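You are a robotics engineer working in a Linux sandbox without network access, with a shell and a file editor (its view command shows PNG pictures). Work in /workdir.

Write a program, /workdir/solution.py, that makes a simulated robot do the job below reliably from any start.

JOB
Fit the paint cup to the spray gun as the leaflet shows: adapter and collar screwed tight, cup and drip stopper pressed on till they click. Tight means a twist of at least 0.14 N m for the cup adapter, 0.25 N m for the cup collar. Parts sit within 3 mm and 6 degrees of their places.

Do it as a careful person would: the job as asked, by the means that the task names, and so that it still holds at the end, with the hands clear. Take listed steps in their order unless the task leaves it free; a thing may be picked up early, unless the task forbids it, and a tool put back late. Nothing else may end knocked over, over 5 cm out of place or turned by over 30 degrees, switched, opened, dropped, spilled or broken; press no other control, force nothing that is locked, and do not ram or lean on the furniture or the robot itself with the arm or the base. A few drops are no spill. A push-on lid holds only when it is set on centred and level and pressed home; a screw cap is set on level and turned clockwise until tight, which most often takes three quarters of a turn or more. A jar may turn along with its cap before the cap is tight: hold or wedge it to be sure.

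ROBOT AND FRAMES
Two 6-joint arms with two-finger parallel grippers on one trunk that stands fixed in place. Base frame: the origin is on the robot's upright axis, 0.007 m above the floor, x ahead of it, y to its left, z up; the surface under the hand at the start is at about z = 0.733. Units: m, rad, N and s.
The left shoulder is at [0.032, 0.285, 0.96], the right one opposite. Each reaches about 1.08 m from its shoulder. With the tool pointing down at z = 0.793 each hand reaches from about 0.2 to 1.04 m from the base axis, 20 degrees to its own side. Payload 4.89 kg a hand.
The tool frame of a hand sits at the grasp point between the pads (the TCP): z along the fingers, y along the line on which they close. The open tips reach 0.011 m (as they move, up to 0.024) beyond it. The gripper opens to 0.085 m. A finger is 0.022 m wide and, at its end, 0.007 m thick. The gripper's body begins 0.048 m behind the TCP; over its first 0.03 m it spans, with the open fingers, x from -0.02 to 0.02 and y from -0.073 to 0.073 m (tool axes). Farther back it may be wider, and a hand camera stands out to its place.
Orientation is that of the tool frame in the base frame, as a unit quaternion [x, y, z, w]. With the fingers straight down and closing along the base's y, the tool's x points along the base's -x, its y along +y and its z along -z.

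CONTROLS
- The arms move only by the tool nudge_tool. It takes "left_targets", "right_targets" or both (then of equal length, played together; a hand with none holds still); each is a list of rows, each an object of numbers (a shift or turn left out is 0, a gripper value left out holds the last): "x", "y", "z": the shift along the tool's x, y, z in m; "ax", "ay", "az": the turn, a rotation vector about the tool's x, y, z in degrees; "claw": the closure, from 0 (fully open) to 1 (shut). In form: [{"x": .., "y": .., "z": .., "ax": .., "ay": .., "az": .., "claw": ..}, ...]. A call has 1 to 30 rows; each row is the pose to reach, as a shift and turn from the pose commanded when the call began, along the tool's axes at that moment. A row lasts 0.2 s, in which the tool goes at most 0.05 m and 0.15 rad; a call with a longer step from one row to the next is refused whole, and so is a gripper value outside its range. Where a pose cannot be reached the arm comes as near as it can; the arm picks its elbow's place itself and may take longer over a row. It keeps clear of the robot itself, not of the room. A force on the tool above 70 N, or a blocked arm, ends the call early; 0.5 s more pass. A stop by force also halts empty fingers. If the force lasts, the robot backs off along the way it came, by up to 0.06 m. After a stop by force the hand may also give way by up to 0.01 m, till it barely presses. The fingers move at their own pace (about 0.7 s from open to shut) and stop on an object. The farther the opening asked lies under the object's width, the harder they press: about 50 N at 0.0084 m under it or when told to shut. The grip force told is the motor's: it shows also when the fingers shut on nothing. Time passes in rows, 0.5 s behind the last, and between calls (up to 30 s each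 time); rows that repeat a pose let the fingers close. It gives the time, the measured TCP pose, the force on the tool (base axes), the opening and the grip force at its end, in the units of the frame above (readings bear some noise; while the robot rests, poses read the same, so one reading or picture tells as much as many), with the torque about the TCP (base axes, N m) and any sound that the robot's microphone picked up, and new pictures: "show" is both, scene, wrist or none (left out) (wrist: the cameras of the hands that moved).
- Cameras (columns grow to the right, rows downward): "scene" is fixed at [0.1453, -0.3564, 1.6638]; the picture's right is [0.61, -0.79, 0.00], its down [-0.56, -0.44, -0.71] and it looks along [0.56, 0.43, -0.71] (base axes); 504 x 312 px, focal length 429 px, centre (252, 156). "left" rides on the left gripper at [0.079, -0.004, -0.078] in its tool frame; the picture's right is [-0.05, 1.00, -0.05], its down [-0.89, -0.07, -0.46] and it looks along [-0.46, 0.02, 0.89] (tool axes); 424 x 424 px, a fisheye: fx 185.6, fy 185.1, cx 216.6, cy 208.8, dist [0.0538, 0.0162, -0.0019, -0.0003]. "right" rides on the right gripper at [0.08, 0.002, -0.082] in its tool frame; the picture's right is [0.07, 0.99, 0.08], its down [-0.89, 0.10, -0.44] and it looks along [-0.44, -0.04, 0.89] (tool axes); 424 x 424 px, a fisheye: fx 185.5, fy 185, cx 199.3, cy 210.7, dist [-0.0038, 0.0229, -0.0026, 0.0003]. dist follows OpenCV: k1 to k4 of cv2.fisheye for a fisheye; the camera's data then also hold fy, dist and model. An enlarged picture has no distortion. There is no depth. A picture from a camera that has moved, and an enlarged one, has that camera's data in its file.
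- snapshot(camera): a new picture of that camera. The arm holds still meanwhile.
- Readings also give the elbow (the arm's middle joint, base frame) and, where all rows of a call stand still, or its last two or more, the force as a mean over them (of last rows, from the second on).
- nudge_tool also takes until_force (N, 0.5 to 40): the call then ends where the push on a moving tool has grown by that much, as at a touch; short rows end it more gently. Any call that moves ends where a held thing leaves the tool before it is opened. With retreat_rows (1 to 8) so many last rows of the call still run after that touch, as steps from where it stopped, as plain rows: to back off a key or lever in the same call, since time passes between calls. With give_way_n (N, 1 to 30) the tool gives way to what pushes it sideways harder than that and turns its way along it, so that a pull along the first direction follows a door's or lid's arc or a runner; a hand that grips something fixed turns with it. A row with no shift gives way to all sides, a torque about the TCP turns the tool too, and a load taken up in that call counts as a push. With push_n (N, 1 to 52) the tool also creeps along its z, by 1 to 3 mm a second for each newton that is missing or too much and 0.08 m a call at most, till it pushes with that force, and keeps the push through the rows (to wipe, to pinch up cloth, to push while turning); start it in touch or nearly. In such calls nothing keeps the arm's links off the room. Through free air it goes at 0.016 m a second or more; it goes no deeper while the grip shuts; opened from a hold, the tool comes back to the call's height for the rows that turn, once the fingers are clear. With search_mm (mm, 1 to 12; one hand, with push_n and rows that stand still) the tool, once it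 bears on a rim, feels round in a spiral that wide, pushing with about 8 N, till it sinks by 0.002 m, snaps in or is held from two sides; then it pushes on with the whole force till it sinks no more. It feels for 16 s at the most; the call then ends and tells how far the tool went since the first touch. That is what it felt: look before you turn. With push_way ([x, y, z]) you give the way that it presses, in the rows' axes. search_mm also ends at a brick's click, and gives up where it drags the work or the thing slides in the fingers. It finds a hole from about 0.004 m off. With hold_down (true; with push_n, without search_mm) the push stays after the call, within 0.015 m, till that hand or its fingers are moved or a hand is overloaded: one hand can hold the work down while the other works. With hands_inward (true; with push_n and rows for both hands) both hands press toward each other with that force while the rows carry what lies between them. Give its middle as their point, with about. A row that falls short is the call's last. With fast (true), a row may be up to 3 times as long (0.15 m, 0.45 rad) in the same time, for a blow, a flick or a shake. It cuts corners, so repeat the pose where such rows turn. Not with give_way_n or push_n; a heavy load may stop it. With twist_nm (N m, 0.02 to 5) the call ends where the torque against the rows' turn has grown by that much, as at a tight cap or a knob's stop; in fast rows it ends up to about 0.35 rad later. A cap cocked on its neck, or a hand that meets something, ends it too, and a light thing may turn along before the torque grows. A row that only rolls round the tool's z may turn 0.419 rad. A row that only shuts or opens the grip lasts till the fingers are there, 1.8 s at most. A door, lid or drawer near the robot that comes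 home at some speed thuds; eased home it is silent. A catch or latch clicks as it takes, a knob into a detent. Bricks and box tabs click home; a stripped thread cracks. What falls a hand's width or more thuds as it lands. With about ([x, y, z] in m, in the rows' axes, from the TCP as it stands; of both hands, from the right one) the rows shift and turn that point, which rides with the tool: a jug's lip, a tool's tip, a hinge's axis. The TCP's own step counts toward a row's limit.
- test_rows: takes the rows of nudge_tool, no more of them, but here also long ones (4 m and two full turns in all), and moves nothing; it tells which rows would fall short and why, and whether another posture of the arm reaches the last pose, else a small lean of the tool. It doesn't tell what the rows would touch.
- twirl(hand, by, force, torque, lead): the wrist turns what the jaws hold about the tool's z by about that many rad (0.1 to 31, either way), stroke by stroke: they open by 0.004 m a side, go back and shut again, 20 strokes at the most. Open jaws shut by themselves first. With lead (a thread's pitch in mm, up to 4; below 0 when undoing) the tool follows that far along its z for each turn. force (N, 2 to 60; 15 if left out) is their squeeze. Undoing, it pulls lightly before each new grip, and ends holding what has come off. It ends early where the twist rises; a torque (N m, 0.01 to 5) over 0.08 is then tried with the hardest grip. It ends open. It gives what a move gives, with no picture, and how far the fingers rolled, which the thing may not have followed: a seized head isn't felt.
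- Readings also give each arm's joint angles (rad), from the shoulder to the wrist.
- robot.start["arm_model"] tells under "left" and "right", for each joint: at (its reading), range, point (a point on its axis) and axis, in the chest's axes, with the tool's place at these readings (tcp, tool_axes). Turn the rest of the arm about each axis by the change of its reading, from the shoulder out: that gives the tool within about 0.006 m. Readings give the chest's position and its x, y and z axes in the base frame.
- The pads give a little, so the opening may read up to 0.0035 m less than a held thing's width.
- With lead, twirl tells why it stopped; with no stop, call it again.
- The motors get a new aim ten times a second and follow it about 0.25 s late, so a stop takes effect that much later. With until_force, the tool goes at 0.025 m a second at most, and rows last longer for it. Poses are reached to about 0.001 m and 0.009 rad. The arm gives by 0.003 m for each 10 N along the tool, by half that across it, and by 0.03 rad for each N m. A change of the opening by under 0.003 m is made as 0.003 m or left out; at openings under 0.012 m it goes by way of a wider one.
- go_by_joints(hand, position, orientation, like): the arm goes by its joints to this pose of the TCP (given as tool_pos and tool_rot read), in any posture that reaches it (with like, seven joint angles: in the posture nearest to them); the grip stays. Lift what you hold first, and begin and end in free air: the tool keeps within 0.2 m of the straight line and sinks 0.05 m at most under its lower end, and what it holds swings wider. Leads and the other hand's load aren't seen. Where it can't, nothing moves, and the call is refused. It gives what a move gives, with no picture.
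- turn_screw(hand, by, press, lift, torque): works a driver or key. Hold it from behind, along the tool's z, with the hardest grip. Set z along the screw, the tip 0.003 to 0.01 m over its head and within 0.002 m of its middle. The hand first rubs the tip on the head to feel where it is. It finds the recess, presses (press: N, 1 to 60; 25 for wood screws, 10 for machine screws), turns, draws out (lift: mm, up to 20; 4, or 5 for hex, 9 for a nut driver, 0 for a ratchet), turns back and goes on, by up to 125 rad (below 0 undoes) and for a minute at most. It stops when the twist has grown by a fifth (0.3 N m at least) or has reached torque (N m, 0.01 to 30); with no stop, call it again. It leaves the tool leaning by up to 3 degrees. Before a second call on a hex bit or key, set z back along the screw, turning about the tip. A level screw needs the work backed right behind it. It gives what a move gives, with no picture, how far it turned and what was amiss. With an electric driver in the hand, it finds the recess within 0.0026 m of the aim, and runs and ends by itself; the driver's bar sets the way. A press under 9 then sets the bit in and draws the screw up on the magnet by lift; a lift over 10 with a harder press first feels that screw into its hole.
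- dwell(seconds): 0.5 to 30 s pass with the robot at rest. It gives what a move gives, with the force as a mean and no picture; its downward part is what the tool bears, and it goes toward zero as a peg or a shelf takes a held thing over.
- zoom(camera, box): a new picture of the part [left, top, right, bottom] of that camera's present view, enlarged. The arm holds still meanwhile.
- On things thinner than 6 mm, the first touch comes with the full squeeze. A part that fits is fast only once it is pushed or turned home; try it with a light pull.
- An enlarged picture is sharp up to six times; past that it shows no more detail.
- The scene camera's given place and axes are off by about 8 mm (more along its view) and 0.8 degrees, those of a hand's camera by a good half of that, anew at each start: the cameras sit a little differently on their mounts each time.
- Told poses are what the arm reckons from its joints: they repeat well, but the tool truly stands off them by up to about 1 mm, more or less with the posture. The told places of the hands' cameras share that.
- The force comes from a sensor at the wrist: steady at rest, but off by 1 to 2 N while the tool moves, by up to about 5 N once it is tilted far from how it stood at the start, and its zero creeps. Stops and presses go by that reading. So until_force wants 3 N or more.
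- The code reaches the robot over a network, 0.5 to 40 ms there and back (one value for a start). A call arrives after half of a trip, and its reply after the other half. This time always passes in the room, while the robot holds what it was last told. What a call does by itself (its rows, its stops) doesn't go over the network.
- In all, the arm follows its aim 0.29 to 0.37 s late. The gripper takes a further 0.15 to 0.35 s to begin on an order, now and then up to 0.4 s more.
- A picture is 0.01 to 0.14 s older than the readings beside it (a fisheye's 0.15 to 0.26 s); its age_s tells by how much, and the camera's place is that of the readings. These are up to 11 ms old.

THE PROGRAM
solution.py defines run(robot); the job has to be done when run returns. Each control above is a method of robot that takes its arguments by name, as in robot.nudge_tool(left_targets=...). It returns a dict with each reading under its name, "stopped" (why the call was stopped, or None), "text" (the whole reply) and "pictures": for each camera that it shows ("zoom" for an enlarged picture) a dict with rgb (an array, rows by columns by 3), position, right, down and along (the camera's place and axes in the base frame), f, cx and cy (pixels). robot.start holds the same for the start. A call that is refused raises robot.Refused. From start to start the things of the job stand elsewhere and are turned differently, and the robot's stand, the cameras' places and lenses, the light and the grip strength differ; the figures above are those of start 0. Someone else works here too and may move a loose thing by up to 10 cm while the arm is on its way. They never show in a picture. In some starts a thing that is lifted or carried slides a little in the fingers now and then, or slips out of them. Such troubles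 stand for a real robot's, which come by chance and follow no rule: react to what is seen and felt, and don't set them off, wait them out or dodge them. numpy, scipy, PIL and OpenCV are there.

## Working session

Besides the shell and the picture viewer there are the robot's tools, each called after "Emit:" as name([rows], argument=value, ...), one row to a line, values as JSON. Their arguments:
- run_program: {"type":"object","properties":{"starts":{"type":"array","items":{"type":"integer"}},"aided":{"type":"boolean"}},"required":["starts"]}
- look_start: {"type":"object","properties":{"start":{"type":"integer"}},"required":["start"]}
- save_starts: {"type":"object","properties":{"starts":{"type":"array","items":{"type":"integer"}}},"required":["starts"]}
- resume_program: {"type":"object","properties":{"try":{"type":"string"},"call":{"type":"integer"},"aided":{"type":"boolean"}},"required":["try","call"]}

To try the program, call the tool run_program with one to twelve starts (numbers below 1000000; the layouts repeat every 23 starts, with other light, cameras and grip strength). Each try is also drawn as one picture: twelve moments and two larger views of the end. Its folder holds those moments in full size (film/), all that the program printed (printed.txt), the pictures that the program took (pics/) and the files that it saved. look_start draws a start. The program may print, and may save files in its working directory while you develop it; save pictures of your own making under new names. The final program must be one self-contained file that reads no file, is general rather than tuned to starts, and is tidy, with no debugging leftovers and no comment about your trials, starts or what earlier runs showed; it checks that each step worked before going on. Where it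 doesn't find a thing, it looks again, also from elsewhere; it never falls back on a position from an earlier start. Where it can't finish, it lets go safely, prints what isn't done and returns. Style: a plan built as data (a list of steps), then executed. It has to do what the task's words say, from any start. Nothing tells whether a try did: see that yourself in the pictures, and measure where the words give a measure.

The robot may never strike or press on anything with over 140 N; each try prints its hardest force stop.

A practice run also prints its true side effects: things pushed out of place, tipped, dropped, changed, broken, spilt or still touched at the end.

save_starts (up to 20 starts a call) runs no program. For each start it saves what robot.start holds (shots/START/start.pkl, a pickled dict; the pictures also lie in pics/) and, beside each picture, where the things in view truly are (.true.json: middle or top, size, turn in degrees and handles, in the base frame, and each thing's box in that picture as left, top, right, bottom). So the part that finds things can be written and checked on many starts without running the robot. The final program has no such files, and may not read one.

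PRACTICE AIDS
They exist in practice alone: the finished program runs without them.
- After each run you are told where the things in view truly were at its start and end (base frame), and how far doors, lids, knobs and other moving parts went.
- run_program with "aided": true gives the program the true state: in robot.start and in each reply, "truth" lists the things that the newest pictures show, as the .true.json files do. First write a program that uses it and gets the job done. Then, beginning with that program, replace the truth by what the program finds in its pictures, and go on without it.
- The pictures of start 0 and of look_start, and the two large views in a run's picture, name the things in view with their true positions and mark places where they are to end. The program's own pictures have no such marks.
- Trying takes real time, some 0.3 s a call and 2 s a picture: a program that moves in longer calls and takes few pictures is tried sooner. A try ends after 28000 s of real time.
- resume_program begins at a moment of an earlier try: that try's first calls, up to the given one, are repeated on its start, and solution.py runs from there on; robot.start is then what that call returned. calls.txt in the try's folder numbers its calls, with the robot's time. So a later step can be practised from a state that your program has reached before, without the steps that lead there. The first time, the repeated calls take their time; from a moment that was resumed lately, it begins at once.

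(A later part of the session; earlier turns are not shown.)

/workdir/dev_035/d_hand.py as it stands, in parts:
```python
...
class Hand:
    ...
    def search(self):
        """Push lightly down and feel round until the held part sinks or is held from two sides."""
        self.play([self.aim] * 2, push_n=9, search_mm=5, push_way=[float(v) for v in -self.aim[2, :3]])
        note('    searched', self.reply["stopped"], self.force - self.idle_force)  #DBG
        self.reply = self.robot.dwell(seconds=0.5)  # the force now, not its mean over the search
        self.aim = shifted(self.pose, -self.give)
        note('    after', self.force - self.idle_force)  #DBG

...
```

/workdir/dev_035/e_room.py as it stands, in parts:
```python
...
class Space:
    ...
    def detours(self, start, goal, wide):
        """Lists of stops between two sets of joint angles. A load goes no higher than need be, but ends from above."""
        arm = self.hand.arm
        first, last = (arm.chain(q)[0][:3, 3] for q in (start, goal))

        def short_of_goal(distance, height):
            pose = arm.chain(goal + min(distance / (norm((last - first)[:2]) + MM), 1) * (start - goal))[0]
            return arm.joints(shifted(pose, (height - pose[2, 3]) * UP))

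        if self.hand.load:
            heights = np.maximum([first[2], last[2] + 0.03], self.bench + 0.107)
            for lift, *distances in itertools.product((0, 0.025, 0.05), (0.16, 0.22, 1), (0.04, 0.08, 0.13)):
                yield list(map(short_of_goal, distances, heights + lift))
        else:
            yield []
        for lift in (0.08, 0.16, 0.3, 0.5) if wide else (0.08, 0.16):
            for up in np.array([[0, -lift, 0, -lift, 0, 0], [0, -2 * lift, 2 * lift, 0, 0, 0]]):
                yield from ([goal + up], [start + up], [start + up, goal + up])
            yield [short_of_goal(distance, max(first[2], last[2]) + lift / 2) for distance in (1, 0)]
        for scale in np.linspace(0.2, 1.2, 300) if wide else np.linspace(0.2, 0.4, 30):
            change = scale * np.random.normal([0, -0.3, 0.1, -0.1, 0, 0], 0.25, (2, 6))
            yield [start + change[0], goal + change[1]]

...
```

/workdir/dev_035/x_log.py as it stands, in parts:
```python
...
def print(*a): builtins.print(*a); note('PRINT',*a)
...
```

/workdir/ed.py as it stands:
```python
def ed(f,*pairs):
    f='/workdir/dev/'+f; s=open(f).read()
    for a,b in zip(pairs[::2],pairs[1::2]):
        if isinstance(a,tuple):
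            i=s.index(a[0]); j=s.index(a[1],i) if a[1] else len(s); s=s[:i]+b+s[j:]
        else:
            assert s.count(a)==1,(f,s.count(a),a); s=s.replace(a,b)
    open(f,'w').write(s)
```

Emit:
run_program(starts=[20,21,22,47,49,50,51,52,54,55,57,58])

```text
start 20: the program ran to its end; ended at 1191 s after 624 calls; force stops 0; side effects: cup collar on the floor; picture: runs/035_start20/film.png
truly, at the start (base frame, m): inlet strainer middle [0.689, 0.213, 0.762], turned 22.0 degrees; cup sieve middle [0.748, -0.012, 0.758], turned 174.0 degrees; cup lid middle [0.753, 0.095, 0.761], turned -165.0 degrees; cup adapter middle [0.852, 0.32, 0.76], turned 151.0 degrees; paint cup middle [0.688, 0.28, 0.77], turned 135.0 degrees; cup collar middle [0.874, -0.091, 0.759], turned 7.0 degrees; drip stopper middle [0.81, 0.388, 0.754], turned 23.0 degrees; cup holder middle [0.759, 0.434, 0.755], turned -92.0 degrees
truly, at the end (base frame, m): inlet strainer middle [0.841, 0.184, 0.877], turned -90.0 degrees; cup sieve middle [0.841, 0.184, 0.947], turned -156.0 degrees; cup lid middle [0.842, 0.184, 0.965], turned -150.0 degrees; cup adapter middle [0.841, 0.184, 0.874], turned 12.0 degrees; paint cup middle [0.841, 0.184, 0.913], turned -180.0 degrees; cup collar middle [0.019, -0.284, 0.034], turned -17.0 degrees; drip stopper middle [0.81, 0.388, 0.754], turned 23.0 degrees
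Setback: the left hand did not get there: stopped in row 11 (left hand): the held thing left the tool
Setback: the cup collar is not to be found
Setback: the cup collar is not to be found
Setback: the cup collar is not to be found
Setback: the cup collar is not to be found
Setback: the cup collar is not to be found
Setback: the cup collar is not to be found
Setback: the cup collar is not to be found
Setback: the cup collar is not to be found
Not done: set the collar on the cup; screw the collar tight; set the drip stopper into the lid; press the drip stopper in till it clicks

start 21: the program ran to its end; ended at 916 s after 463 calls; force stops 0; side effects: none; picture: runs/035_start21/film.png
truly, at the start (base frame, m): inlet strainer middle [1.036, -0.169, 0.765], turned -40.0 degrees; cup sieve middle [0.579, -0.519, 0.761], turned 84.0 degrees; cup lid middle [0.65, -0.698, 0.764], turned -7.0 degrees; cup adapter middle [0.906, -0.322, 0.763], turned -70.0 degrees; paint cup middle [0.682, -0.223, 0.774], turned 148.0 degrees; cup collar middle [0.619, -0.369, 0.762], turned 87.0 degrees; drip stopper middle [0.797, -0.53, 0.756], turned 67.0 degrees
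truly, at the end (base frame, m): cup sieve middle [0.779, -0.38, 0.97], turned 113.0 degrees; cup lid middle [0.779, -0.379, 0.991], turned 22.0 degrees; cup adapter middle [0.779, -0.38, 0.89], turned -73.0 degrees; paint cup middle [0.779, -0.38, 0.933], turned -75.0 degrees; cup collar middle [0.779, -0.38, 0.975], turned 53.0 degrees; drip stopper middle [0.779, -0.379, 1.009], turned 160.0 degrees
Setback: the cup adapter is no longer where it was
Setback: the right hand did not get there: stopped in row 6 (right hand): the held thing left the tool
Done: the cup is fitted.

start 22: the program ran to its end; ended at 883 s after 470 calls; force stops 0; side effects: none; picture: runs/035_start22/film.png
truly, at the start (base frame, m): inlet strainer middle [0.809, -0.152, 0.75], turned 44.0 degrees; cup sieve middle [0.767, -0.443, 0.746], turned 89.0 degrees; cup lid middle [0.715, 0.023, 0.749], turned -120.0 degrees; cup adapter middle [0.793, -0.072, 0.748], turned -37.0 degrees; paint cup middle [0.894, -0.661, 0.758], turned 113.0 degrees; cup collar middle [0.759, -0.532, 0.747], turned -76.0 degrees; drip stopper middle [0.896, -0.4, 0.747], turned -171.0 degrees
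truly, at the end (base frame, m): cup sieve middle [0.892, -0.293, 0.936], turned 145.0 degrees; cup lid middle [0.892, -0.293, 0.955], turned -143.0 degrees; cup adapter middle [0.892, -0.293, 0.863], turned -146.0 degrees; paint cup middle [0.892, -0.293, 0.902], turned -180.0 degrees; cup collar middle [0.892, -0.293, 0.94], turned 85.0 degrees; drip stopper middle [0.892, -0.293, 0.972], turned 166.0 degrees
Setback: the right hand did not get there: stopped in row 5 (right hand): the held thing left the tool
Done: the cup is fitted.

start 47: the program ran to its end; ended at 787 s after 426 calls; force stops 0; side effects: none; picture: runs/035_start47/film.png
truly, at the start (base frame, m): inlet strainer middle [0.973, -0.29, 0.759], turned -49.0 degrees; cup sieve middle [0.801, -0.394, 0.755], turned 116.0 degrees; cup lid middle [0.976, 0.078, 0.759], turned 65.0 degrees; cup adapter middle [0.664, -0.359, 0.757], turned 55.0 degrees; paint cup middle [0.884, -0.309, 0.768], turned 50.0 degrees; cup collar middle [0.599, -0.43, 0.756], turned -104.0 degrees; drip stopper middle [0.725, -0.182, 0.751], turned -61.0 degrees; cup holder middle [0.822, -0.038, 0.751], turned -55.0 degrees
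truly, at the end (base frame, m): cup sieve middle [0.82, -0.233, 0.956], turned 159.0 degrees; cup lid middle [0.82, -0.233, 0.975], turned 33.0 degrees; cup adapter middle [0.82, -0.233, 0.879], turned -94.0 degrees; paint cup middle [0.82, -0.233, 0.92], turned -166.0 degrees; cup collar middle [0.82, -0.233, 0.96], turned 100.0 degrees; drip stopper middle [0.82, -0.233, 0.993], turned -149.0 degrees
Done: the cup is fitted.

start 49: the program ran to its end; ended at 882 s after 457 calls; force stops 0; side effects: none; picture: runs/035_start49/film.png
truly, at the start (base frame, m): inlet strainer middle [0.76, -0.012, 0.746], turned -47.0 degrees; cup sieve middle [0.957, -0.081, 0.742], turned 45.0 degrees; cup lid middle [0.717, -0.337, 0.746], turned 28.0 degrees; cup adapter middle [0.982, 0.062, 0.744], turned -59.0 degrees; paint cup middle [0.685, -0.098, 0.755], turned -36.0 degrees; cup collar middle [0.888, -0.369, 0.743], turned 30.0 degrees; drip stopper middle [0.78, 0.047, 0.738], turned 93.0 degrees
truly, at the end (base frame, m): cup sieve middle [0.869, -0.183, 0.941], turned 59.0 degrees; cup lid middle [0.869, -0.183, 0.96], turned 40.0 degrees; cup adapter middle [0.869, -0.183, 0.865], turned 116.0 degrees; paint cup middle [0.869, -0.183, 0.905], turned 147.0 degrees; cup collar middle [0.869, -0.183, 0.945], turned 2.0 degrees; drip stopper middle [0.869, -0.183, 0.978], turned 134.0 degrees
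Done: the cup is fitted.

start 50: the program ran to its end; ended at 733 s after 394 calls; force stops 0; side effects: none; picture: runs/035_start50/film.png
truly, at the start (base frame, m): inlet strainer middle [0.889, -0.17, 0.747], turned -169.0 degrees; cup sieve middle [0.71, -0.4, 0.744], turned 136.0 degrees; cup lid middle [0.625, -0.271, 0.747], turned 44.0 degrees; cup adapter middle [0.738, -0.007, 0.746], turned -135.0 degrees; paint cup middle [0.927, -0.11, 0.756], turned 14.0 degrees; cup collar middle [0.682, -0.517, 0.745], turned 84.0 degrees; drip stopper middle [0.782, -0.405, 0.74], turned -81.0 degrees
truly, at the end (base frame, m): cup sieve middle [0.805, -0.243, 0.938], turned 135.0 degrees; cup lid middle [0.804, -0.243, 0.957], turned 44.0 degrees; cup adapter middle [0.804, -0.243, 0.863], turned 87.0 degrees; paint cup middle [0.804, -0.243, 0.903], turned -12.0 degrees; cup collar middle [0.804, -0.243, 0.943], turned 167.0 degrees; drip stopper middle [0.804, -0.243, 0.974], turned -135.0 degrees
Done: the cup is fitted.

start 51: the program ran to its end; ended at 833 s after 399 calls; force stops 0; side effects: none; picture: runs/035_start51/film.png
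truly, at the start (base frame, m): cup sieve middle [0.84, -0.264, 0.76], turned -161.0 degrees; cup lid middle [0.704, -0.395, 0.763], turned 19.0 degrees; cup adapter middle [0.931, 0.062, 0.761], turned 107.0 degrees; paint cup middle [0.768, 0.031, 0.772], turned 138.0 degrees; cup collar middle [0.669, -0.039, 0.76], turned 37.0 degrees; drip stopper middle [0.744, -0.202, 0.756], turned -110.0 degrees
truly, at the end (base frame, m): cup sieve middle [0.871, -0.11, 0.951], turned 167.0 degrees; cup lid middle [0.871, -0.111, 0.97], turned 48.0 degrees; cup adapter middle [0.871, -0.11, 0.878], turned -1.0 degrees; paint cup middle [0.871, -0.11, 0.917], turned -165.0 degrees; cup collar middle [0.871, -0.11, 0.956], turned -52.0 degrees; drip stopper middle [0.871, -0.111, 0.987], turned -151.0 degrees
Setback: the cup adapter is no longer where it was
Done: the cup is fitted.

start 52: the program ran to its end; ended at 839 s after 441 calls; force stops 0; side effects: none; picture: runs/035_start52/film.png
truly, at the start (base frame, m): inlet strainer middle [0.781, -0.02, 0.752], turned -140.0 degrees; cup sieve middle [0.922, 0.046, 0.748], turned 20.0 degrees; cup lid middle [0.75, -0.16, 0.752], turned -85.0 degrees; cup adapter middle [0.682, 0.445, 0.75], turned 72.0 degrees; paint cup middle [0.704, 0.304, 0.761], turned -28.0 degrees; cup collar middle [0.703, 0.169, 0.749], turned -94.0 degrees; drip stopper middle [0.79, 0.05, 0.744], turned -15.0 degrees
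truly, at the end (base frame, m): cup lid middle [0.851, 0.187, 0.973], turned -74.0 degrees; cup adapter middle [0.852, 0.187, 0.874], turned -50.0 degrees; paint cup middle [0.852, 0.187, 0.917], turned -166.0 degrees; cup collar middle [0.852, 0.187, 0.958], turned 174.0 degrees; drip stopper middle [0.851, 0.187, 0.992], turned -128.0 degrees
Done: the cup is fitted.

start 54: the program ran to its end; ended at 855 s after 467 calls; force stops 0; side effects: none; picture: runs/035_start54/film.png
truly, at the start (base frame, m): inlet strainer middle [0.784, 0.031, 0.754], turned -61.0 degrees; cup sieve middle [0.662, -0.071, 0.75], turned 87.0 degrees; cup lid middle [0.705, -0.201, 0.753], turned 53.0 degrees; cup adapter middle [0.936, -0.026, 0.752], turned 47.0 degrees; paint cup middle [0.769, 0.285, 0.763], turned -177.0 degrees; cup collar middle [0.963, -0.333, 0.751], turned 100.0 degrees; drip stopper middle [0.683, 0.123, 0.746], turned 87.0 degrees
truly, at the end (base frame, m): inlet strainer middle [0.854, -0.09, 0.876], turned 0.0 degrees; cup sieve middle [0.854, -0.09, 0.951], turned 100.0 degrees; cup lid middle [0.854, -0.09, 0.971], turned 64.0 degrees; cup adapter middle [0.854, -0.09, 0.874], turned 180.0 degrees; paint cup middle [0.854, -0.09, 0.915], turned -165.0 degrees; cup collar middle [0.854, -0.09, 0.956], turned 122.0 degrees; drip stopper middle [0.854, -0.09, 0.989], turned 148.0 degrees
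Done: the cup is fitted.

start 55: the program ran to its end; ended at 773 s after 408 calls; force stops 0; side effects: none; picture: runs/035_start55/film.png
truly, at the start (base frame, m): cup sieve middle [0.733, -0.052, 0.745], turned -87.0 degrees; cup lid middle [0.643, 0.168, 0.748], turned -24.0 degrees; cup adapter middle [0.713, 0.158, 0.747], turned -82.0 degrees; paint cup middle [0.697, 0.056, 0.757], turned 107.0 degrees; cup collar middle [0.845, -0.266, 0.746], turned -179.0 degrees; drip stopper middle [0.784, 0.132, 0.741], turned 18.0 degrees
truly, at the end (base frame, m): cup sieve middle [0.837, 0.031, 0.933], turned -71.0 degrees; cup lid middle [0.837, 0.031, 0.951], turned -25.0 degrees; cup adapter middle [0.837, 0.031, 0.86], turned 127.0 degrees; paint cup middle [0.837, 0.031, 0.899], turned 165.0 degrees; cup collar middle [0.837, 0.031, 0.937], turned -17.0 degrees; drip stopper middle [0.837, 0.031, 0.968], turned 165.0 degrees
Done: the cup is fitted.

start 57: the program ran to its end; ended at 808 s after 434 calls; force stops 0; side effects: none; picture: runs/035_start57/film.png
truly, at the start (base frame, m): inlet strainer middle [0.8, 0.046, 0.751], turned -56.0 degrees; cup sieve middle [0.627, -0.208, 0.747], turned 74.0 degrees; cup lid middle [0.766, -0.402, 0.75], turned 114.0 degrees; cup adapter middle [0.736, 0.026, 0.749], turned -175.0 degrees; paint cup middle [0.743, 0.34, 0.76], turned -158.0 degrees; cup collar middle [0.883, -0.3, 0.748], turned -167.0 degrees; drip stopper middle [0.795, -0.2, 0.742], turned 32.0 degrees
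truly, at the end (base frame, m): cup sieve middle [0.835, -0.043, 0.949], turned 76.0 degrees; cup lid middle [0.835, -0.042, 0.969], turned 145.0 degrees; cup adapter middle [0.835, -0.043, 0.871], turned -82.0 degrees; paint cup middle [0.835, -0.043, 0.913], turned 164.0 degrees; cup collar middle [0.835, -0.043, 0.954], turned 10.0 degrees; drip stopper middle [0.835, -0.042, 0.987], turned -165.0 degrees
Setback: the right hand did not get there: stopped in row 4 (right hand): the held thing left the tool
Done: the cup is fitted.

start 58: the program ran to its end; ended at 853 s after 459 calls; force stops 0; side effects: none; picture: runs/035_start58/film.png
truly, at the start (base frame, m): cup sieve middle [0.791, -0.181, 0.753], turned 61.0 degrees; cup lid middle [0.702, -0.102, 0.757], turned 24.0 degrees; cup adapter middle [0.805, -0.289, 0.755], turned -11.0 degrees; paint cup middle [0.742, 0.145, 0.767], turned -8.0 degrees; cup collar middle [0.692, -0.378, 0.754], turned 130.0 degrees; cup holder middle [0.848, 0.213, 0.749], turned -86.0 degrees
truly, at the end (base frame, m): cup sieve middle [0.879, -0.057, 0.961], turned 59.0 degrees; cup lid middle [0.879, -0.056, 0.981], turned 23.0 degrees; cup adapter middle [0.88, -0.057, 0.881], turned -145.0 degrees; paint cup middle [0.88, -0.057, 0.923], turned 149.0 degrees; cup collar middle [0.88, -0.057, 0.965], turned -14.0 degrees; drip stopper middle [0.879, -0.056, 0.999], turned -92.0 degrees
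Setback: the views of the bench do not agree
Setback: the left hand did not get there: stopped in row 13 (left hand): the held thing left the tool
Done: the cup is fitted.
```

```bash
cd /workdir && cat > tmp/slips.py <<'E'
import re,glob,sys
for f in sorted(glob.glob('runs/0[2-9]*_start*/log.txt')):
    L=[l for l in open(f)]
    for i,l in enumerate(L):
        if 'PRINT Setback' in l and ('held thing left' in l or 'slipped' in l or ('fallen' in l and not any('DROP' in x for x in L[i-3:i]))):
            loc=[x for x in L[:i] if ' located ' in x]; nxt=[x for x in L[i:] if ' located ' in x]; rt=[x for x in L[max(i-6,0):i] if ' route ' in x]
            g=lambda x: re.search(r'<(.*?) x',x)[1]
            print(f.split('/')[1],re.search(r'row \d+|slipped|fallen',l)[0],'|',g(loc[-1]) if loc else '','->',g(nxt[0]) if nxt else 'LOST','|',rt[-1].split('] ',2)[2].strip() if rt else '')
E
python3 tmp/slips.py; cat dev/x_log.py
```

```text
025_start3 row 10 | lid [689.4 -74.5 730.6] ax [0. 0. 1.] -> lid [ 810.9 -134.5  730.6] ax [0. 0. 1.] | 
025_start6 row 6 | stopper [799.6  46.9 743.9] ax [-0.966  0.259  0.   ] -> LOST | 
027_start10 row 19 | strainer [ 869.6 -218.2  737.4] ax [0. 0. 1.] -> strainer [ 840.1 -273.7  743.3] ax [-0.075  0.997  0.   ] | 
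027_start10 row 5 | adapter [ 966.8 -216.6  737.4] ax [0. 0. 1.] -> LOST | 
027_start14 row 6 | lid [880.6 105.1 746.4] ax [0. 0. 1.] -> LOST | 
027_start8 row 6 | cup [807.5 288.2 763.3] ax [-0.999 -0.054  0.   ] -> cup [655.6 359.9 763.3] ax [ 0.686 -0.727  0.   ] | 
030_start10 row 6 | adapter [ 897.2 -211.9  737.7] ax [0. 0. 1.] -> adapter [ 917.  -212.9  750. ] ax [ 0.865 -0.502 -0.002] | 
030_start2 row 6 | adapter [915.5 260.2 731.5] ax [0. 0. 1.] -> adapter [910.5 258.1 742.8] ax [-0.801 -0.598  0.004] | 
030_start7 row 8 | strainer [778.9  55.  744.6] ax [0. 0. 1.] -> strainer [799.3  -6.4 750.6] ax [-0.898  0.44  -0.005] | 
030_start7 row 6 | lid [ 899.9 -252.3  744. ] ax [0. 0. 1.] -> lid [ 896.8 -255.9  743.4] ax [0. 0. 1.] | 
030_start7 row 7 | lid [ 896.8 -255.9  743.4] ax [0. 0. 1.] -> lid [ 906.7 -160.5  773.2] ax [-0.269  0.711 -0.65 ] | 
031_start10 row 19 | strainer [ 868.7 -217.9  738. ] ax [0. 0. 1.] -> strainer [ 834.9 -198.5  743.7] ax [ 0.084 -0.996 -0.006] | 
031_start14 row 10 | cup [646.6 514.6 772.5] ax [-1.     0.007  0.004] -> cup [751.7 420.5 772.5] ax [ 0.817 -0.577  0.004] | 
031_start18 row 8 | collar [665.7  70.2 745.3] ax [0. 0. 1.] -> collar [662.  222.7 745. ] ax [0. 0. 1.] | 
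031_start18 row 4 | collar [662.  222.7 745. ] ax [0. 0. 1.] -> collar [638.1 223.8 745.5] ax [0. 0. 1.] | 
031_start2 row 6 | adapter [857.8 -64.7 742.9] ax [0.501 0.865 0.002] -> adapter [862.5 -68.9 742.7] ax [0.546 0.838 0.006] | 
031_start2 row 14 | cup [749.2 159.7 755.5] ax [-1.    -0.031  0.   ] -> cup [726.9 358.1 755.4] ax [-0.815 -0.579 -0.008] | 
031_start7 row 11 | adapter [648.3 -77.3 744.4] ax [0. 0. 1.] -> adapter [670.3  -9.7 756.7] ax [-0.904  0.427 -0.002] | 
032_start11 row 6 | adapter [742.4  30.7 734.6] ax [0. 0. 1.] -> adapter [754.7  33.  746.6] ax [0.826 0.564 0.016] | 


# ---------------------------------------------------------------- development only
import pickle, builtins, sys, time, traceback
np.set_printoptions(precision=4,suppress=True,linewidth=200)
_out=open('log.txt','w'); _pics=open('views.pkl','wb'); _T=[0,0,0]
def _fmt(a):
    if isinstance(a,Body): return f'<{a.shape.name.split()[1]} {(a.foot*1000).round(1)} ax {a.axis.round(3)} x{a.size:.3f}>'
    if isinstance(a,(float,np.floating)): return f'{a:.4g}'
    if isinstance(a,(list,tuple)): return '['+', '.join(_fmt(x) for x in a)+']'
    return str(a)
class _P(pickle.Pickler):
    def persistent_id(s,o):
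        if isinstance(o,Shape): return ('shape',o.name)
        if isinstance(o,_Counted): return ('robot',0)
        if isinstance(o,View): return ('none',0)
        if isinstance(o,dict) and 'text' in o and 'time' in o: return ('reply',0)
        if isinstance(o,type) and globals().get(o.__name__) is o and o.__name__ in ('Cell','Hand','Arm','Camera','Body','Grip'): return ('class',o.__name__)
def note(*a):
    builtins.print(f'{_T[0]:6.1f} c{_T[2]} v{_T[1]-1}',*[_fmt(x) for x in a],file=_out,flush=True)
    if a[0]=='STEP':
        with open(f'state{_T[2]}.pkl','wb') as f: _P(f).dump((a[1],sys._getframe(1).f_locals['cell']))
def print(*a): builtins.print(*a); note('PRINT',*a)
def note_reply(h):
    _T[0]=h.reply['time']
    for l in h.reply['text'].split('\n'):
        if not l.startswith(('time','left_','right_','chest')) and 'asked' not in l and 'joints allow' not in l: note('  !',l[:230])
def keep(**d): pickle.dump(d,_pics); _pics.flush()
def _plain(b): return None if b is None else (b.shape.name,b.foot,b.axis,b.size)
_view_init=View.__init__
def _logged(self,picture,camera,gap,distance):
    _view_init(self,picture,camera,gap,distance); f=sys._getframe(1); h=f.f_locals.get('self')
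    tag=[x.name for x in traceback.extract_stack()[:-2] if not x.name.startswith('<')][-1]
    self.number=_T[1]; _T[1]+=1
    keep(kind='view',picture=dict(picture),hand=h.name,gap=gap,tag=tag,point=f.f_locals.get('point'),camera=dict(camera.__dict__),load=_plain(h.load),time=_T[0],truth=dict(_TRUE))
View.__init__=_logged
_fit=fit
def fit(body,views,*a,**k):
    r=_fit(body,views,*a,**k); keep(kind='fit',views=[v.number for v in views],before=_plain(body),after=_plain(r[0]),support=r[1]); return r
_TRUE={}
def truth_of(_,b):
    t=_TRUE.get(b.shape.name)
    return '' if t is None else f"(true {((np.array(t['centre'])-b.middle)*1000).round(1)} tilt {t['tilt']}/{angle(b.axis,UP)/DEG:.0f})"
def _att(p):
    x=np.cross(p[:3,1],-UP); h=math.atan2(x[1],x[0])
    return f'(h {h/DEG%360:.0f} lean {math.atan2(p[:3,2]@level(h),-p[2,2])/DEG:.0f} roll {math.asin(p[2,1])/DEG:.0f})'
class _Counted:
    def __init__(s,r): s.r=r; s.start=r.start; s.Refused=r.Refused
    def __getattr__(s,n):
        def call(**k):
            r=getattr(s.r,n)(**k); _T[2]+=1
            if n=='zoom': _TRUE.clear(); _TRUE.update({t['name']:t for t in r.get('truth') or []})
            return r
        return call
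_run=run
def run(robot):
    t=time.process_time()
    try: _run(_Counted(robot))
    finally: note('cpu',time.process_time()-t)Traceback (most recent call last):
  File "/workdir/tmp/slips.py", line 8, in <module>
    print(f.split('/')[1],re.search(r'row \d+|slipped|fallen',l)[0],'|',g(loc[-1]) if loc else '','->',g(nxt[0]) if nxt else 'LOST','|',rt[-1].split('] ',2)[2].strip() if rt else '')
                                                                                                                                        ~~~~~~~~~~~~~~~~~~~~^^^
IndexError: list index out of range
```

View /workdir/runs/035_start20/film.png

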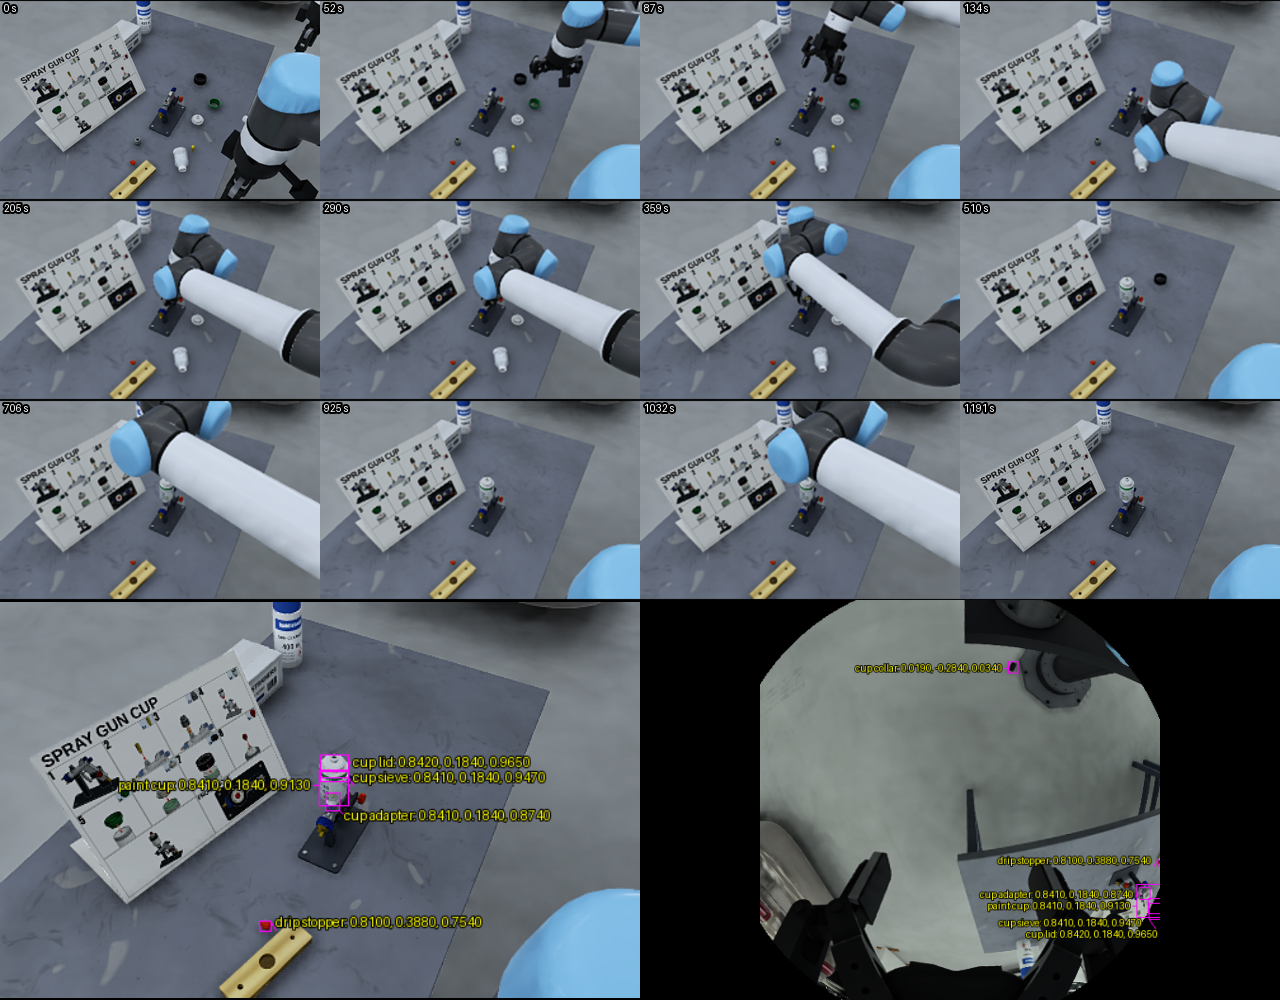

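```bash
cd /workdir && cat > tmp/slips.py <<'E'
import re,glob,sys
import numpy as np
g=lambda x: re.search(r'<(\w+) \[(.*?)\] ax \[(.*?)\]',x)
P=lambda x: np.array(g(x)[2].split(),float)
rows=[]
for f in sorted(sum([glob.glob(f'runs/{r}_start*/log.txt') for r in sys.argv[1:]],[])):
    L=[l for l in open(f)]
    for i,l in enumerate(L):
        nat='PRINT Setback' in l and ('held thing left' in l or 'slipped' in l or ('fallen' in l and not any('DROP' in x for x in L[i-3:i])))
        if nat or ' DROP ' in l:
            loc=[x for x in L[:i] if ' located ' in x][-1]; name=g(loc)[1]
            nxt=[x for x in L[i:] if ' located <'+name in x]; rt=[x for x in L[max(i-8,0):i] if ' route ' in x]
            k=re.search(r'row \d+|slipped|fallen',l)[0] if nat else 'k %s/%s'%re.search(r'(\d+) (\d+) <',l).groups()
            way=' '.join(','.join(w.split()) for w in re.findall(r'\[([-\d ]+)\]',rt[-1])) if rt else ''
            to=f"{(P(nxt[0])[:2]/10).round().astype(int)} z{float(g(nxt[0])[3].split()[2]):.1f}" if nxt else 'LOST'
            rows.append(f"{name} {f.split('/')[1].replace('start','')} {k} {way} -> {to}")
print('\n'.join(sorted(rows)))
E
python3 tmp/slips.py 032 033 034
```

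```text
adapter 032_11 k 0/8  -> [74  3] z1.0
adapter 032_11 row 6  -> [75  3] z0.0
adapter 032_12 k 1/16  -> [ 82 -20] z-0.0
adapter 032_6 k 0/14  -> [76 43] z-1.0
adapter 033_33 row 6  -> [ 94 -25] z0.0
adapter 033_37 row 5  -> [72 58] z-0.0
adapter 034_26 k 1/14 98,7,8 96,2,11 89,-14,23 87,-17,20 -> [99  3] z0.0
adapter 034_29 k 13/15 67,38,8 67,38,11 84,22,23 85,19,20 -> [85 19] z1.0
adapter 034_35 k 3/16 81,-29,8 82,-27,13 88,-10,26 88,-6,21 -> [ 81 -14] z1.0
adapter 034_56 k 0/28 97,-22,8 92,-11,13 88,-28,28 89,-32,21 -> [ 92 -22] z0.0
collar 032_0 k 3/15  -> [ 91 -20] z1.0
collar 032_1 k 0/13  -> [ 63 -42] z1.0
collar 032_3 k 6/10  -> [101 -17] z-1.0
collar 032_9 k 12/13  -> [84  3] z1.0
collar 034_24 k 0/18 60,-43,7 60,-43,11 81,-27,31 82,-23,28 -> [ 59 -43] z1.0
collar 034_29 row 11 70,17,7 70,17,16 80,17,37 85,19,29 -> LOST
collar 034_48 k 0/17 83,6,7 81,7,18 85,16,39 90,16,28 -> [83  7] z1.0
cup 032_0 k 6/23  -> [ 83 -17] z0.0
cup 032_1 k 2/32  -> [ 99 -53] z0.0
cup 032_19 k 3/30  -> [81 -8] z0.0
cup 032_5 k 0/24  -> [81 -2] z0.0
cup 033_28 row 7  -> [81  2] z-0.0
cup 034_24 row 15 88,-31,9 92,-37,21 80,-27,29 81,-23,23 -> [106 -43] z-0.0
cup 034_35 k 5/21 75,14,9 85,8,11 88,5,28 87,-5,25 -> [103   7] z0.0
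cup 034_41 k 0/22 56,42,9 70,40,11 82,26,28 81,23,25 -> LOST
cup 034_48 k 15/29 70,16,9 75,17,11 87,17,26 89,15,23 -> [77 28] z0.0
lid 032_1 k 0/15  -> [93  2] z-0.7
lid 032_12 k 0/15  -> [64  1] z1.0
lid 032_4 k 0/11  -> [ 63 -27] z1.0
lid 032_8 row 9  -> [75 -7] z-0.7
lid 032_9 k 1/11  -> [69 15] z1.0
lid 034_38 k 8/14 73,-8,8 82,11,35 85,10,29 -> LOST
lid 034_53 k 0/15 90,-25,9 90,-25,11 88,-8,35 86,-4,32 -> [ 89 -20] z1.0
sieve 032_0 k 12/13  -> [85  4] z1.0
sieve 032_1 k 5/12  -> [107 -52] z1.0
sieve 032_11 row 7  -> [ 70 -20] z1.0
sieve 032_3 k 4/16  -> [ 98 -13] z1.0
sieve 032_4 k 4/10  -> [ 67 -72] z-1.0
sieve 032_6 k 3/17  -> [94 11] z1.0
sieve 032_8 k 3/16  -> [ 63 -13] z-1.0
sieve 032_8 row 18  -> [ 70 -16] z-1.0
sieve 032_9 k 0/9  -> [74 -5] z1.0
sieve 034_29 row 5 92,4,9 97,-2,22 78,27,38 85,19,29 -> [99  2] z1.0
sieve 034_53 row 7 74,-4,9 74,-4,11 74,-4,33 86,-4,30 -> [75 -2] z1.0
stopper 032_0 k 4/17  -> [100  -1] z0.0
stopper 032_11 k 1/28  -> [ 75 -19] z-0.0
stopper 032_12 k 5/22  -> [99 25] z0.0
stopper 032_19 k 20/27  -> [90  5] z0.5
stopper 032_4 k 7/19  -> [ 95 -20] z0.0
stopper 034_32 k 0/31 76,15,7 76,15,13 85,9,35 82,4,29 -> [78 16] z0.5
stopper 034_46 k 3/26 72,-3,8 72,-3,13 73,-3,36 83,3,31 -> [74 13] z0.0
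stopper 034_53 k 0/37 98,-2,8 102,10,26 65,10,18 65,1,9 -> LOST
strainer 032_12 k 1/13  -> [94 11] z-0.0
strainer 032_15 k 6/25  -> [105  16] z-0.0
strainer 033_33 row 6  -> [ 90 -19] z-0.0
strainer 033_39 row 5  -> [64 20] z1.0
strainer 034_29 k 6/15 78,-2,9 81,3,11 83,11,24 85,19,21 -> [82  2] z0.0
strainer 034_32 k 9/18 92,20,9 91,17,11 86,6,23 84,3,20 -> [81 15] z0.0
```

```bash
cd /workdir && cat tmp/rt.py && python3 - <<'E'
from ed import ed
ed('e_room.py','(0.04, 0.08, 0.13)','(0.1, 0.14, 0.05)',
'A load goes no higher than need be, but ends from above.','A load stays low, rises beside its goal and comes from above.')
E
grep -v '#DBG' dev/e_room.py | awk 'length>120'; timeout 550 python3 tmp/rt.py 0 1 2 3 4 5 6 7 2>&1 | cut -c1-150 | tail -70
```

```text
# offline: route of every carry in the 20 layouts, with the least true clearance away from its ends
exec(open('dev/off.py').read())
for s in map(int,sys.argv[1:]):
    _,cell=state(f'cell_start{s}'); out=[]
    def note(*a):
        if 'route' in a[0]: out.append(f"g{a[1]} z{'/'.join(str(k[2]) for k in a[3:])}")
    for st in PLAN[1:]:
        if st.act is set_on:
          try:
            b=cell.loose[st.part] if st.part in (CUP,) else st.part.resting(np.r_[cell.loose[st.part].middle[:2],cell.bench],90 if st.part is STOPPER else 0,s,cell.size)
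            h,b,pick,place,_=plan_carry(cell,b,cell.seat(st.part,st.height)); cell.loose.pop(st.part)
            h.load=b.moved(inverse(pick)); h.reply=dict(h.reply); h.reply[h.name+'_joint angles']=np.insert(h.arm.joints(shifted(pick,HOVER)),2,0)
            sp=cell.space(h,alone=True); t=time.time(); way=sp.route(h.arm.joints(shifted(place,HOVER)),b.width); out.append(f' {time.time()-t:.1f}s | '); h.load=None
          except Setback as e: out.append('FAIL '+str(e)); h.load=None
        cell.loose.pop(st.part,None); cell.fitted[st.part]=cell.seat(st.part,st.height)
    print(s,''.join(out),flush=True)
        """Lists of stops between two sets of joint angles. A load stays low, rises beside its goal and comes from above."""
0 g[0.2, 0.2] z9/11/24/21 0.1s | g[0.2, 0.2] z8/13/25/20 0.6s | g[0.2, 0.2] z9/11/26/23 0.2s | g[0.2, 0.2] z9/11/31/28 0.1s | g[0.2, 0.2] z9/11/33/30 
1 g[0.2, 0.2] z9/11/24/21 0.1s | g[0.2, 0.2] z8/13/26/20 0.3s | g[0.2, 0.2] z9/15/32/23 0.4s | g[0.2, 0.2] z9/22/41/29 0.1s | g[0.2, 0.2] z9/11/34/31 
2 g[0.2, 0.2] z9/11/24/21 0.0s | g[0.2, 0.2] z8/11/31/20 0.1s | g[0.2, 0.2] z9/11/27/24 0.2s | g[0.2, 0.2] z9/11/32/29 0.1s | g[0.2, 0.2] z9/11/33/30 
3 g[0.2, 0.2] z9/11/24/21 0.0s | g[0.2, 0.2] z8/11/23/20 0.0s | g[0.2, 0.2] z9/11/26/23 0.2s | g[0.2, 0.2] z9/16/46/29 0.1s | g[0.2, 0.2] z8/11/33/30 
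4 g[0.2, 0.2] z9/11/24/21 0.1s | g[0.2, 0.2] z7/11/23/20 0.1s | g[0.2, 0.2] z9/11/26/23 0.3s | g[0.2, 0.2] z9/11/31/28 0.1s | g[0.2, 0.2] z8/11/32/29 
5 g[0.2, 0.2] z9/11/23/20 0.1s | g[0.2, 0.2] z8/13/25/20 0.7s | g[0.2, 0.2] z9/11/26/23 0.2s | g[0.2, 0.2] z9/11/31/28 0.1s | g[0.2, 0.2] z9/11/32/29 
6 g[0.2, 0.2] z9/11/25/22 0.0s | g[0.2, 0.2] z8/11/24/21 0.2s | g[0.2, 0.2] z9/11/27/24 0.3s | g[0.2, 0.2] z9/12/38/30 0.1s | g[0.2, 0.2] z8/11/34/31 
7 g[0.2, 0.2] z9/11/25/22 0.0s | g[0.2, 0.2] z8/13/26/21 0.9s | g[0.2, 0.2] z9/11/28/25 0.2s | g[0.2, 0.2] z9/11/33/30 0.1s | g[0.2, 0.2] z9/11/35/32 
```

```bash
cd /workdir && python3 - <<'E'
from ed import ed
ed('e_room.py','A load stays low, rises beside its goal and comes from above.','A load stays low till it is beside its goal.')
E
grep -v '#DBG' dev/e_room.py | awk 'length>120'; (timeout 550 python3 tmp/rt.py 0 1 2 3 4 5 6 7 8 9 > tmp/o1 2>&1 & timeout 550 python3 tmp/rt.py 10 11 12 13 14 15 16 17 18 19 > tmp/o2 2>&1; wait); cat tmp/o1 tmp/o2 | sed 's/g\[0.2, 0.2\] z//g; s/ 0\.[0-9]s//g'
```

```text
0 9/11/24/21 | 8/13/25/20 | 9/11/26/23 | 9/11/31/28 | 9/11/33/30 | 7/11/31/28 | 8/11/33/30 | 
1 9/11/24/21 | 8/13/26/20 | 9/21/38/23 | 9/18/32/29 | 9/11/34/31 | 7/11/32/29 | 7/15/39/31 | 
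2 9/11/24/21 | 8/21/23/20 | 9/11/27/24 | 9/11/32/29 | 9/11/33/30 | 7/18/39/28 | 8/11/34/31 | 
3 9/11/24/21 | 8/11/23/20 | 9/11/26/23 | 9/25/35/29 | 8/11/33/30 | 7/32/32/28 1.3s | 8/11/34/31 | 
4 9/11/24/21 | 7/11/23/20 | 9/11/26/23 | 9/11/31/28 | 8/11/32/29 | 7/11/30/27 | 8/11/33/30 | 
5 9/11/23/20 | 8/13/25/20 | 9/11/26/23 | 9/11/31/28 | 9/11/32/29 | 7/13/33/28 | 8/11/33/30 | 
6 9/11/25/22 | 8/11/24/21 | 9/11/27/24 | 9/9/31/30 | 8/11/34/31 | 7/13/34/29 1.3s | 8/11/35/32 | 
7 9/11/25/22 | 8/13/26/21 1.1s | 9/11/28/25 | 9/11/33/30 | 9/11/35/32 | 7/13/35/30 | g[0.06, 0.06] z8/16/9/9 | 
8 9/11/24/21 | 8/34/34/20 | 8/11/27/24 | 9/11/32/29 | 9/11/33/30 | 7/13/34/29 | 8/11/34/31 | 
9 9/11/23/20 | 7/13/25/19 | 8/13/27/22 1.2s | 9/11/30/27 | 9/11/31/28 | 7/11/30/27 | 8/11/33/30 | 
10 9/20/27/22 | 8/14/24/21 | 9/11/27/24 | 9/11/33/30 | 8/11/34/31 | 7/13/35/29 | 8/11/35/32 | 
11 9/15/31/21 | 8/13/26/20 | 9/11/27/24 | 9/11/32/29 | 9/11/33/30 | 7/11/31/28 | 8/11/35/32 | 
12 9/11/25/22 | 8/13/26/21 | 9/11/27/24 | 9/11/32/29 | 9/11/34/31 | 7/11/32/29 | 8/11/35/32 | 
13 9/11/23/20 | 7/11/22/19 | 9/11/26/23 | 8/11/30/27 | 8/11/31/28 | 7/11/29/26 | 8/19/36/29 | 
14 9/11/25/22 | 8/11/24/21 | 9/11/26/23 | 9/11/32/29 | 9/11/34/31 | 7/13/34/29 1.0s | 8/11/35/32 | 
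15 9/17/28/21 | 7/13/25/19 | 9/11/25/22 | 9/11/30/27 | 8/35/29 | 7/11/30/27 | 8/15/38/30 | 
16 9/11/24/21 | 8/11/23/20 | 9/11/26/23 | 9/11/32/29 | 9/12/49/30 | 7/11/31/28 | 8/11/34/31 | 
17 9/11/24/21 | 8/11/23/20 | 9/11/27/24 | g[0.025, 0.025] z8/55/19/8 2.8s | 9/19/41/30 | 7/11/32/29 | 8/11/34/31 | 
18 9/11/25/22 | 8/13/27/21 | 9/11/28/25 | 9/15/36/30 | 8/11/35/32 | 7/11/33/30 | 8/11/36/33 | 
19 9/11/25/22 | 8/11/24/21 | 9/11/26/23 | 9/11/33/30 | 9/20/40/31 | 7/15/37/29 | 8/20/19/9 | 
```

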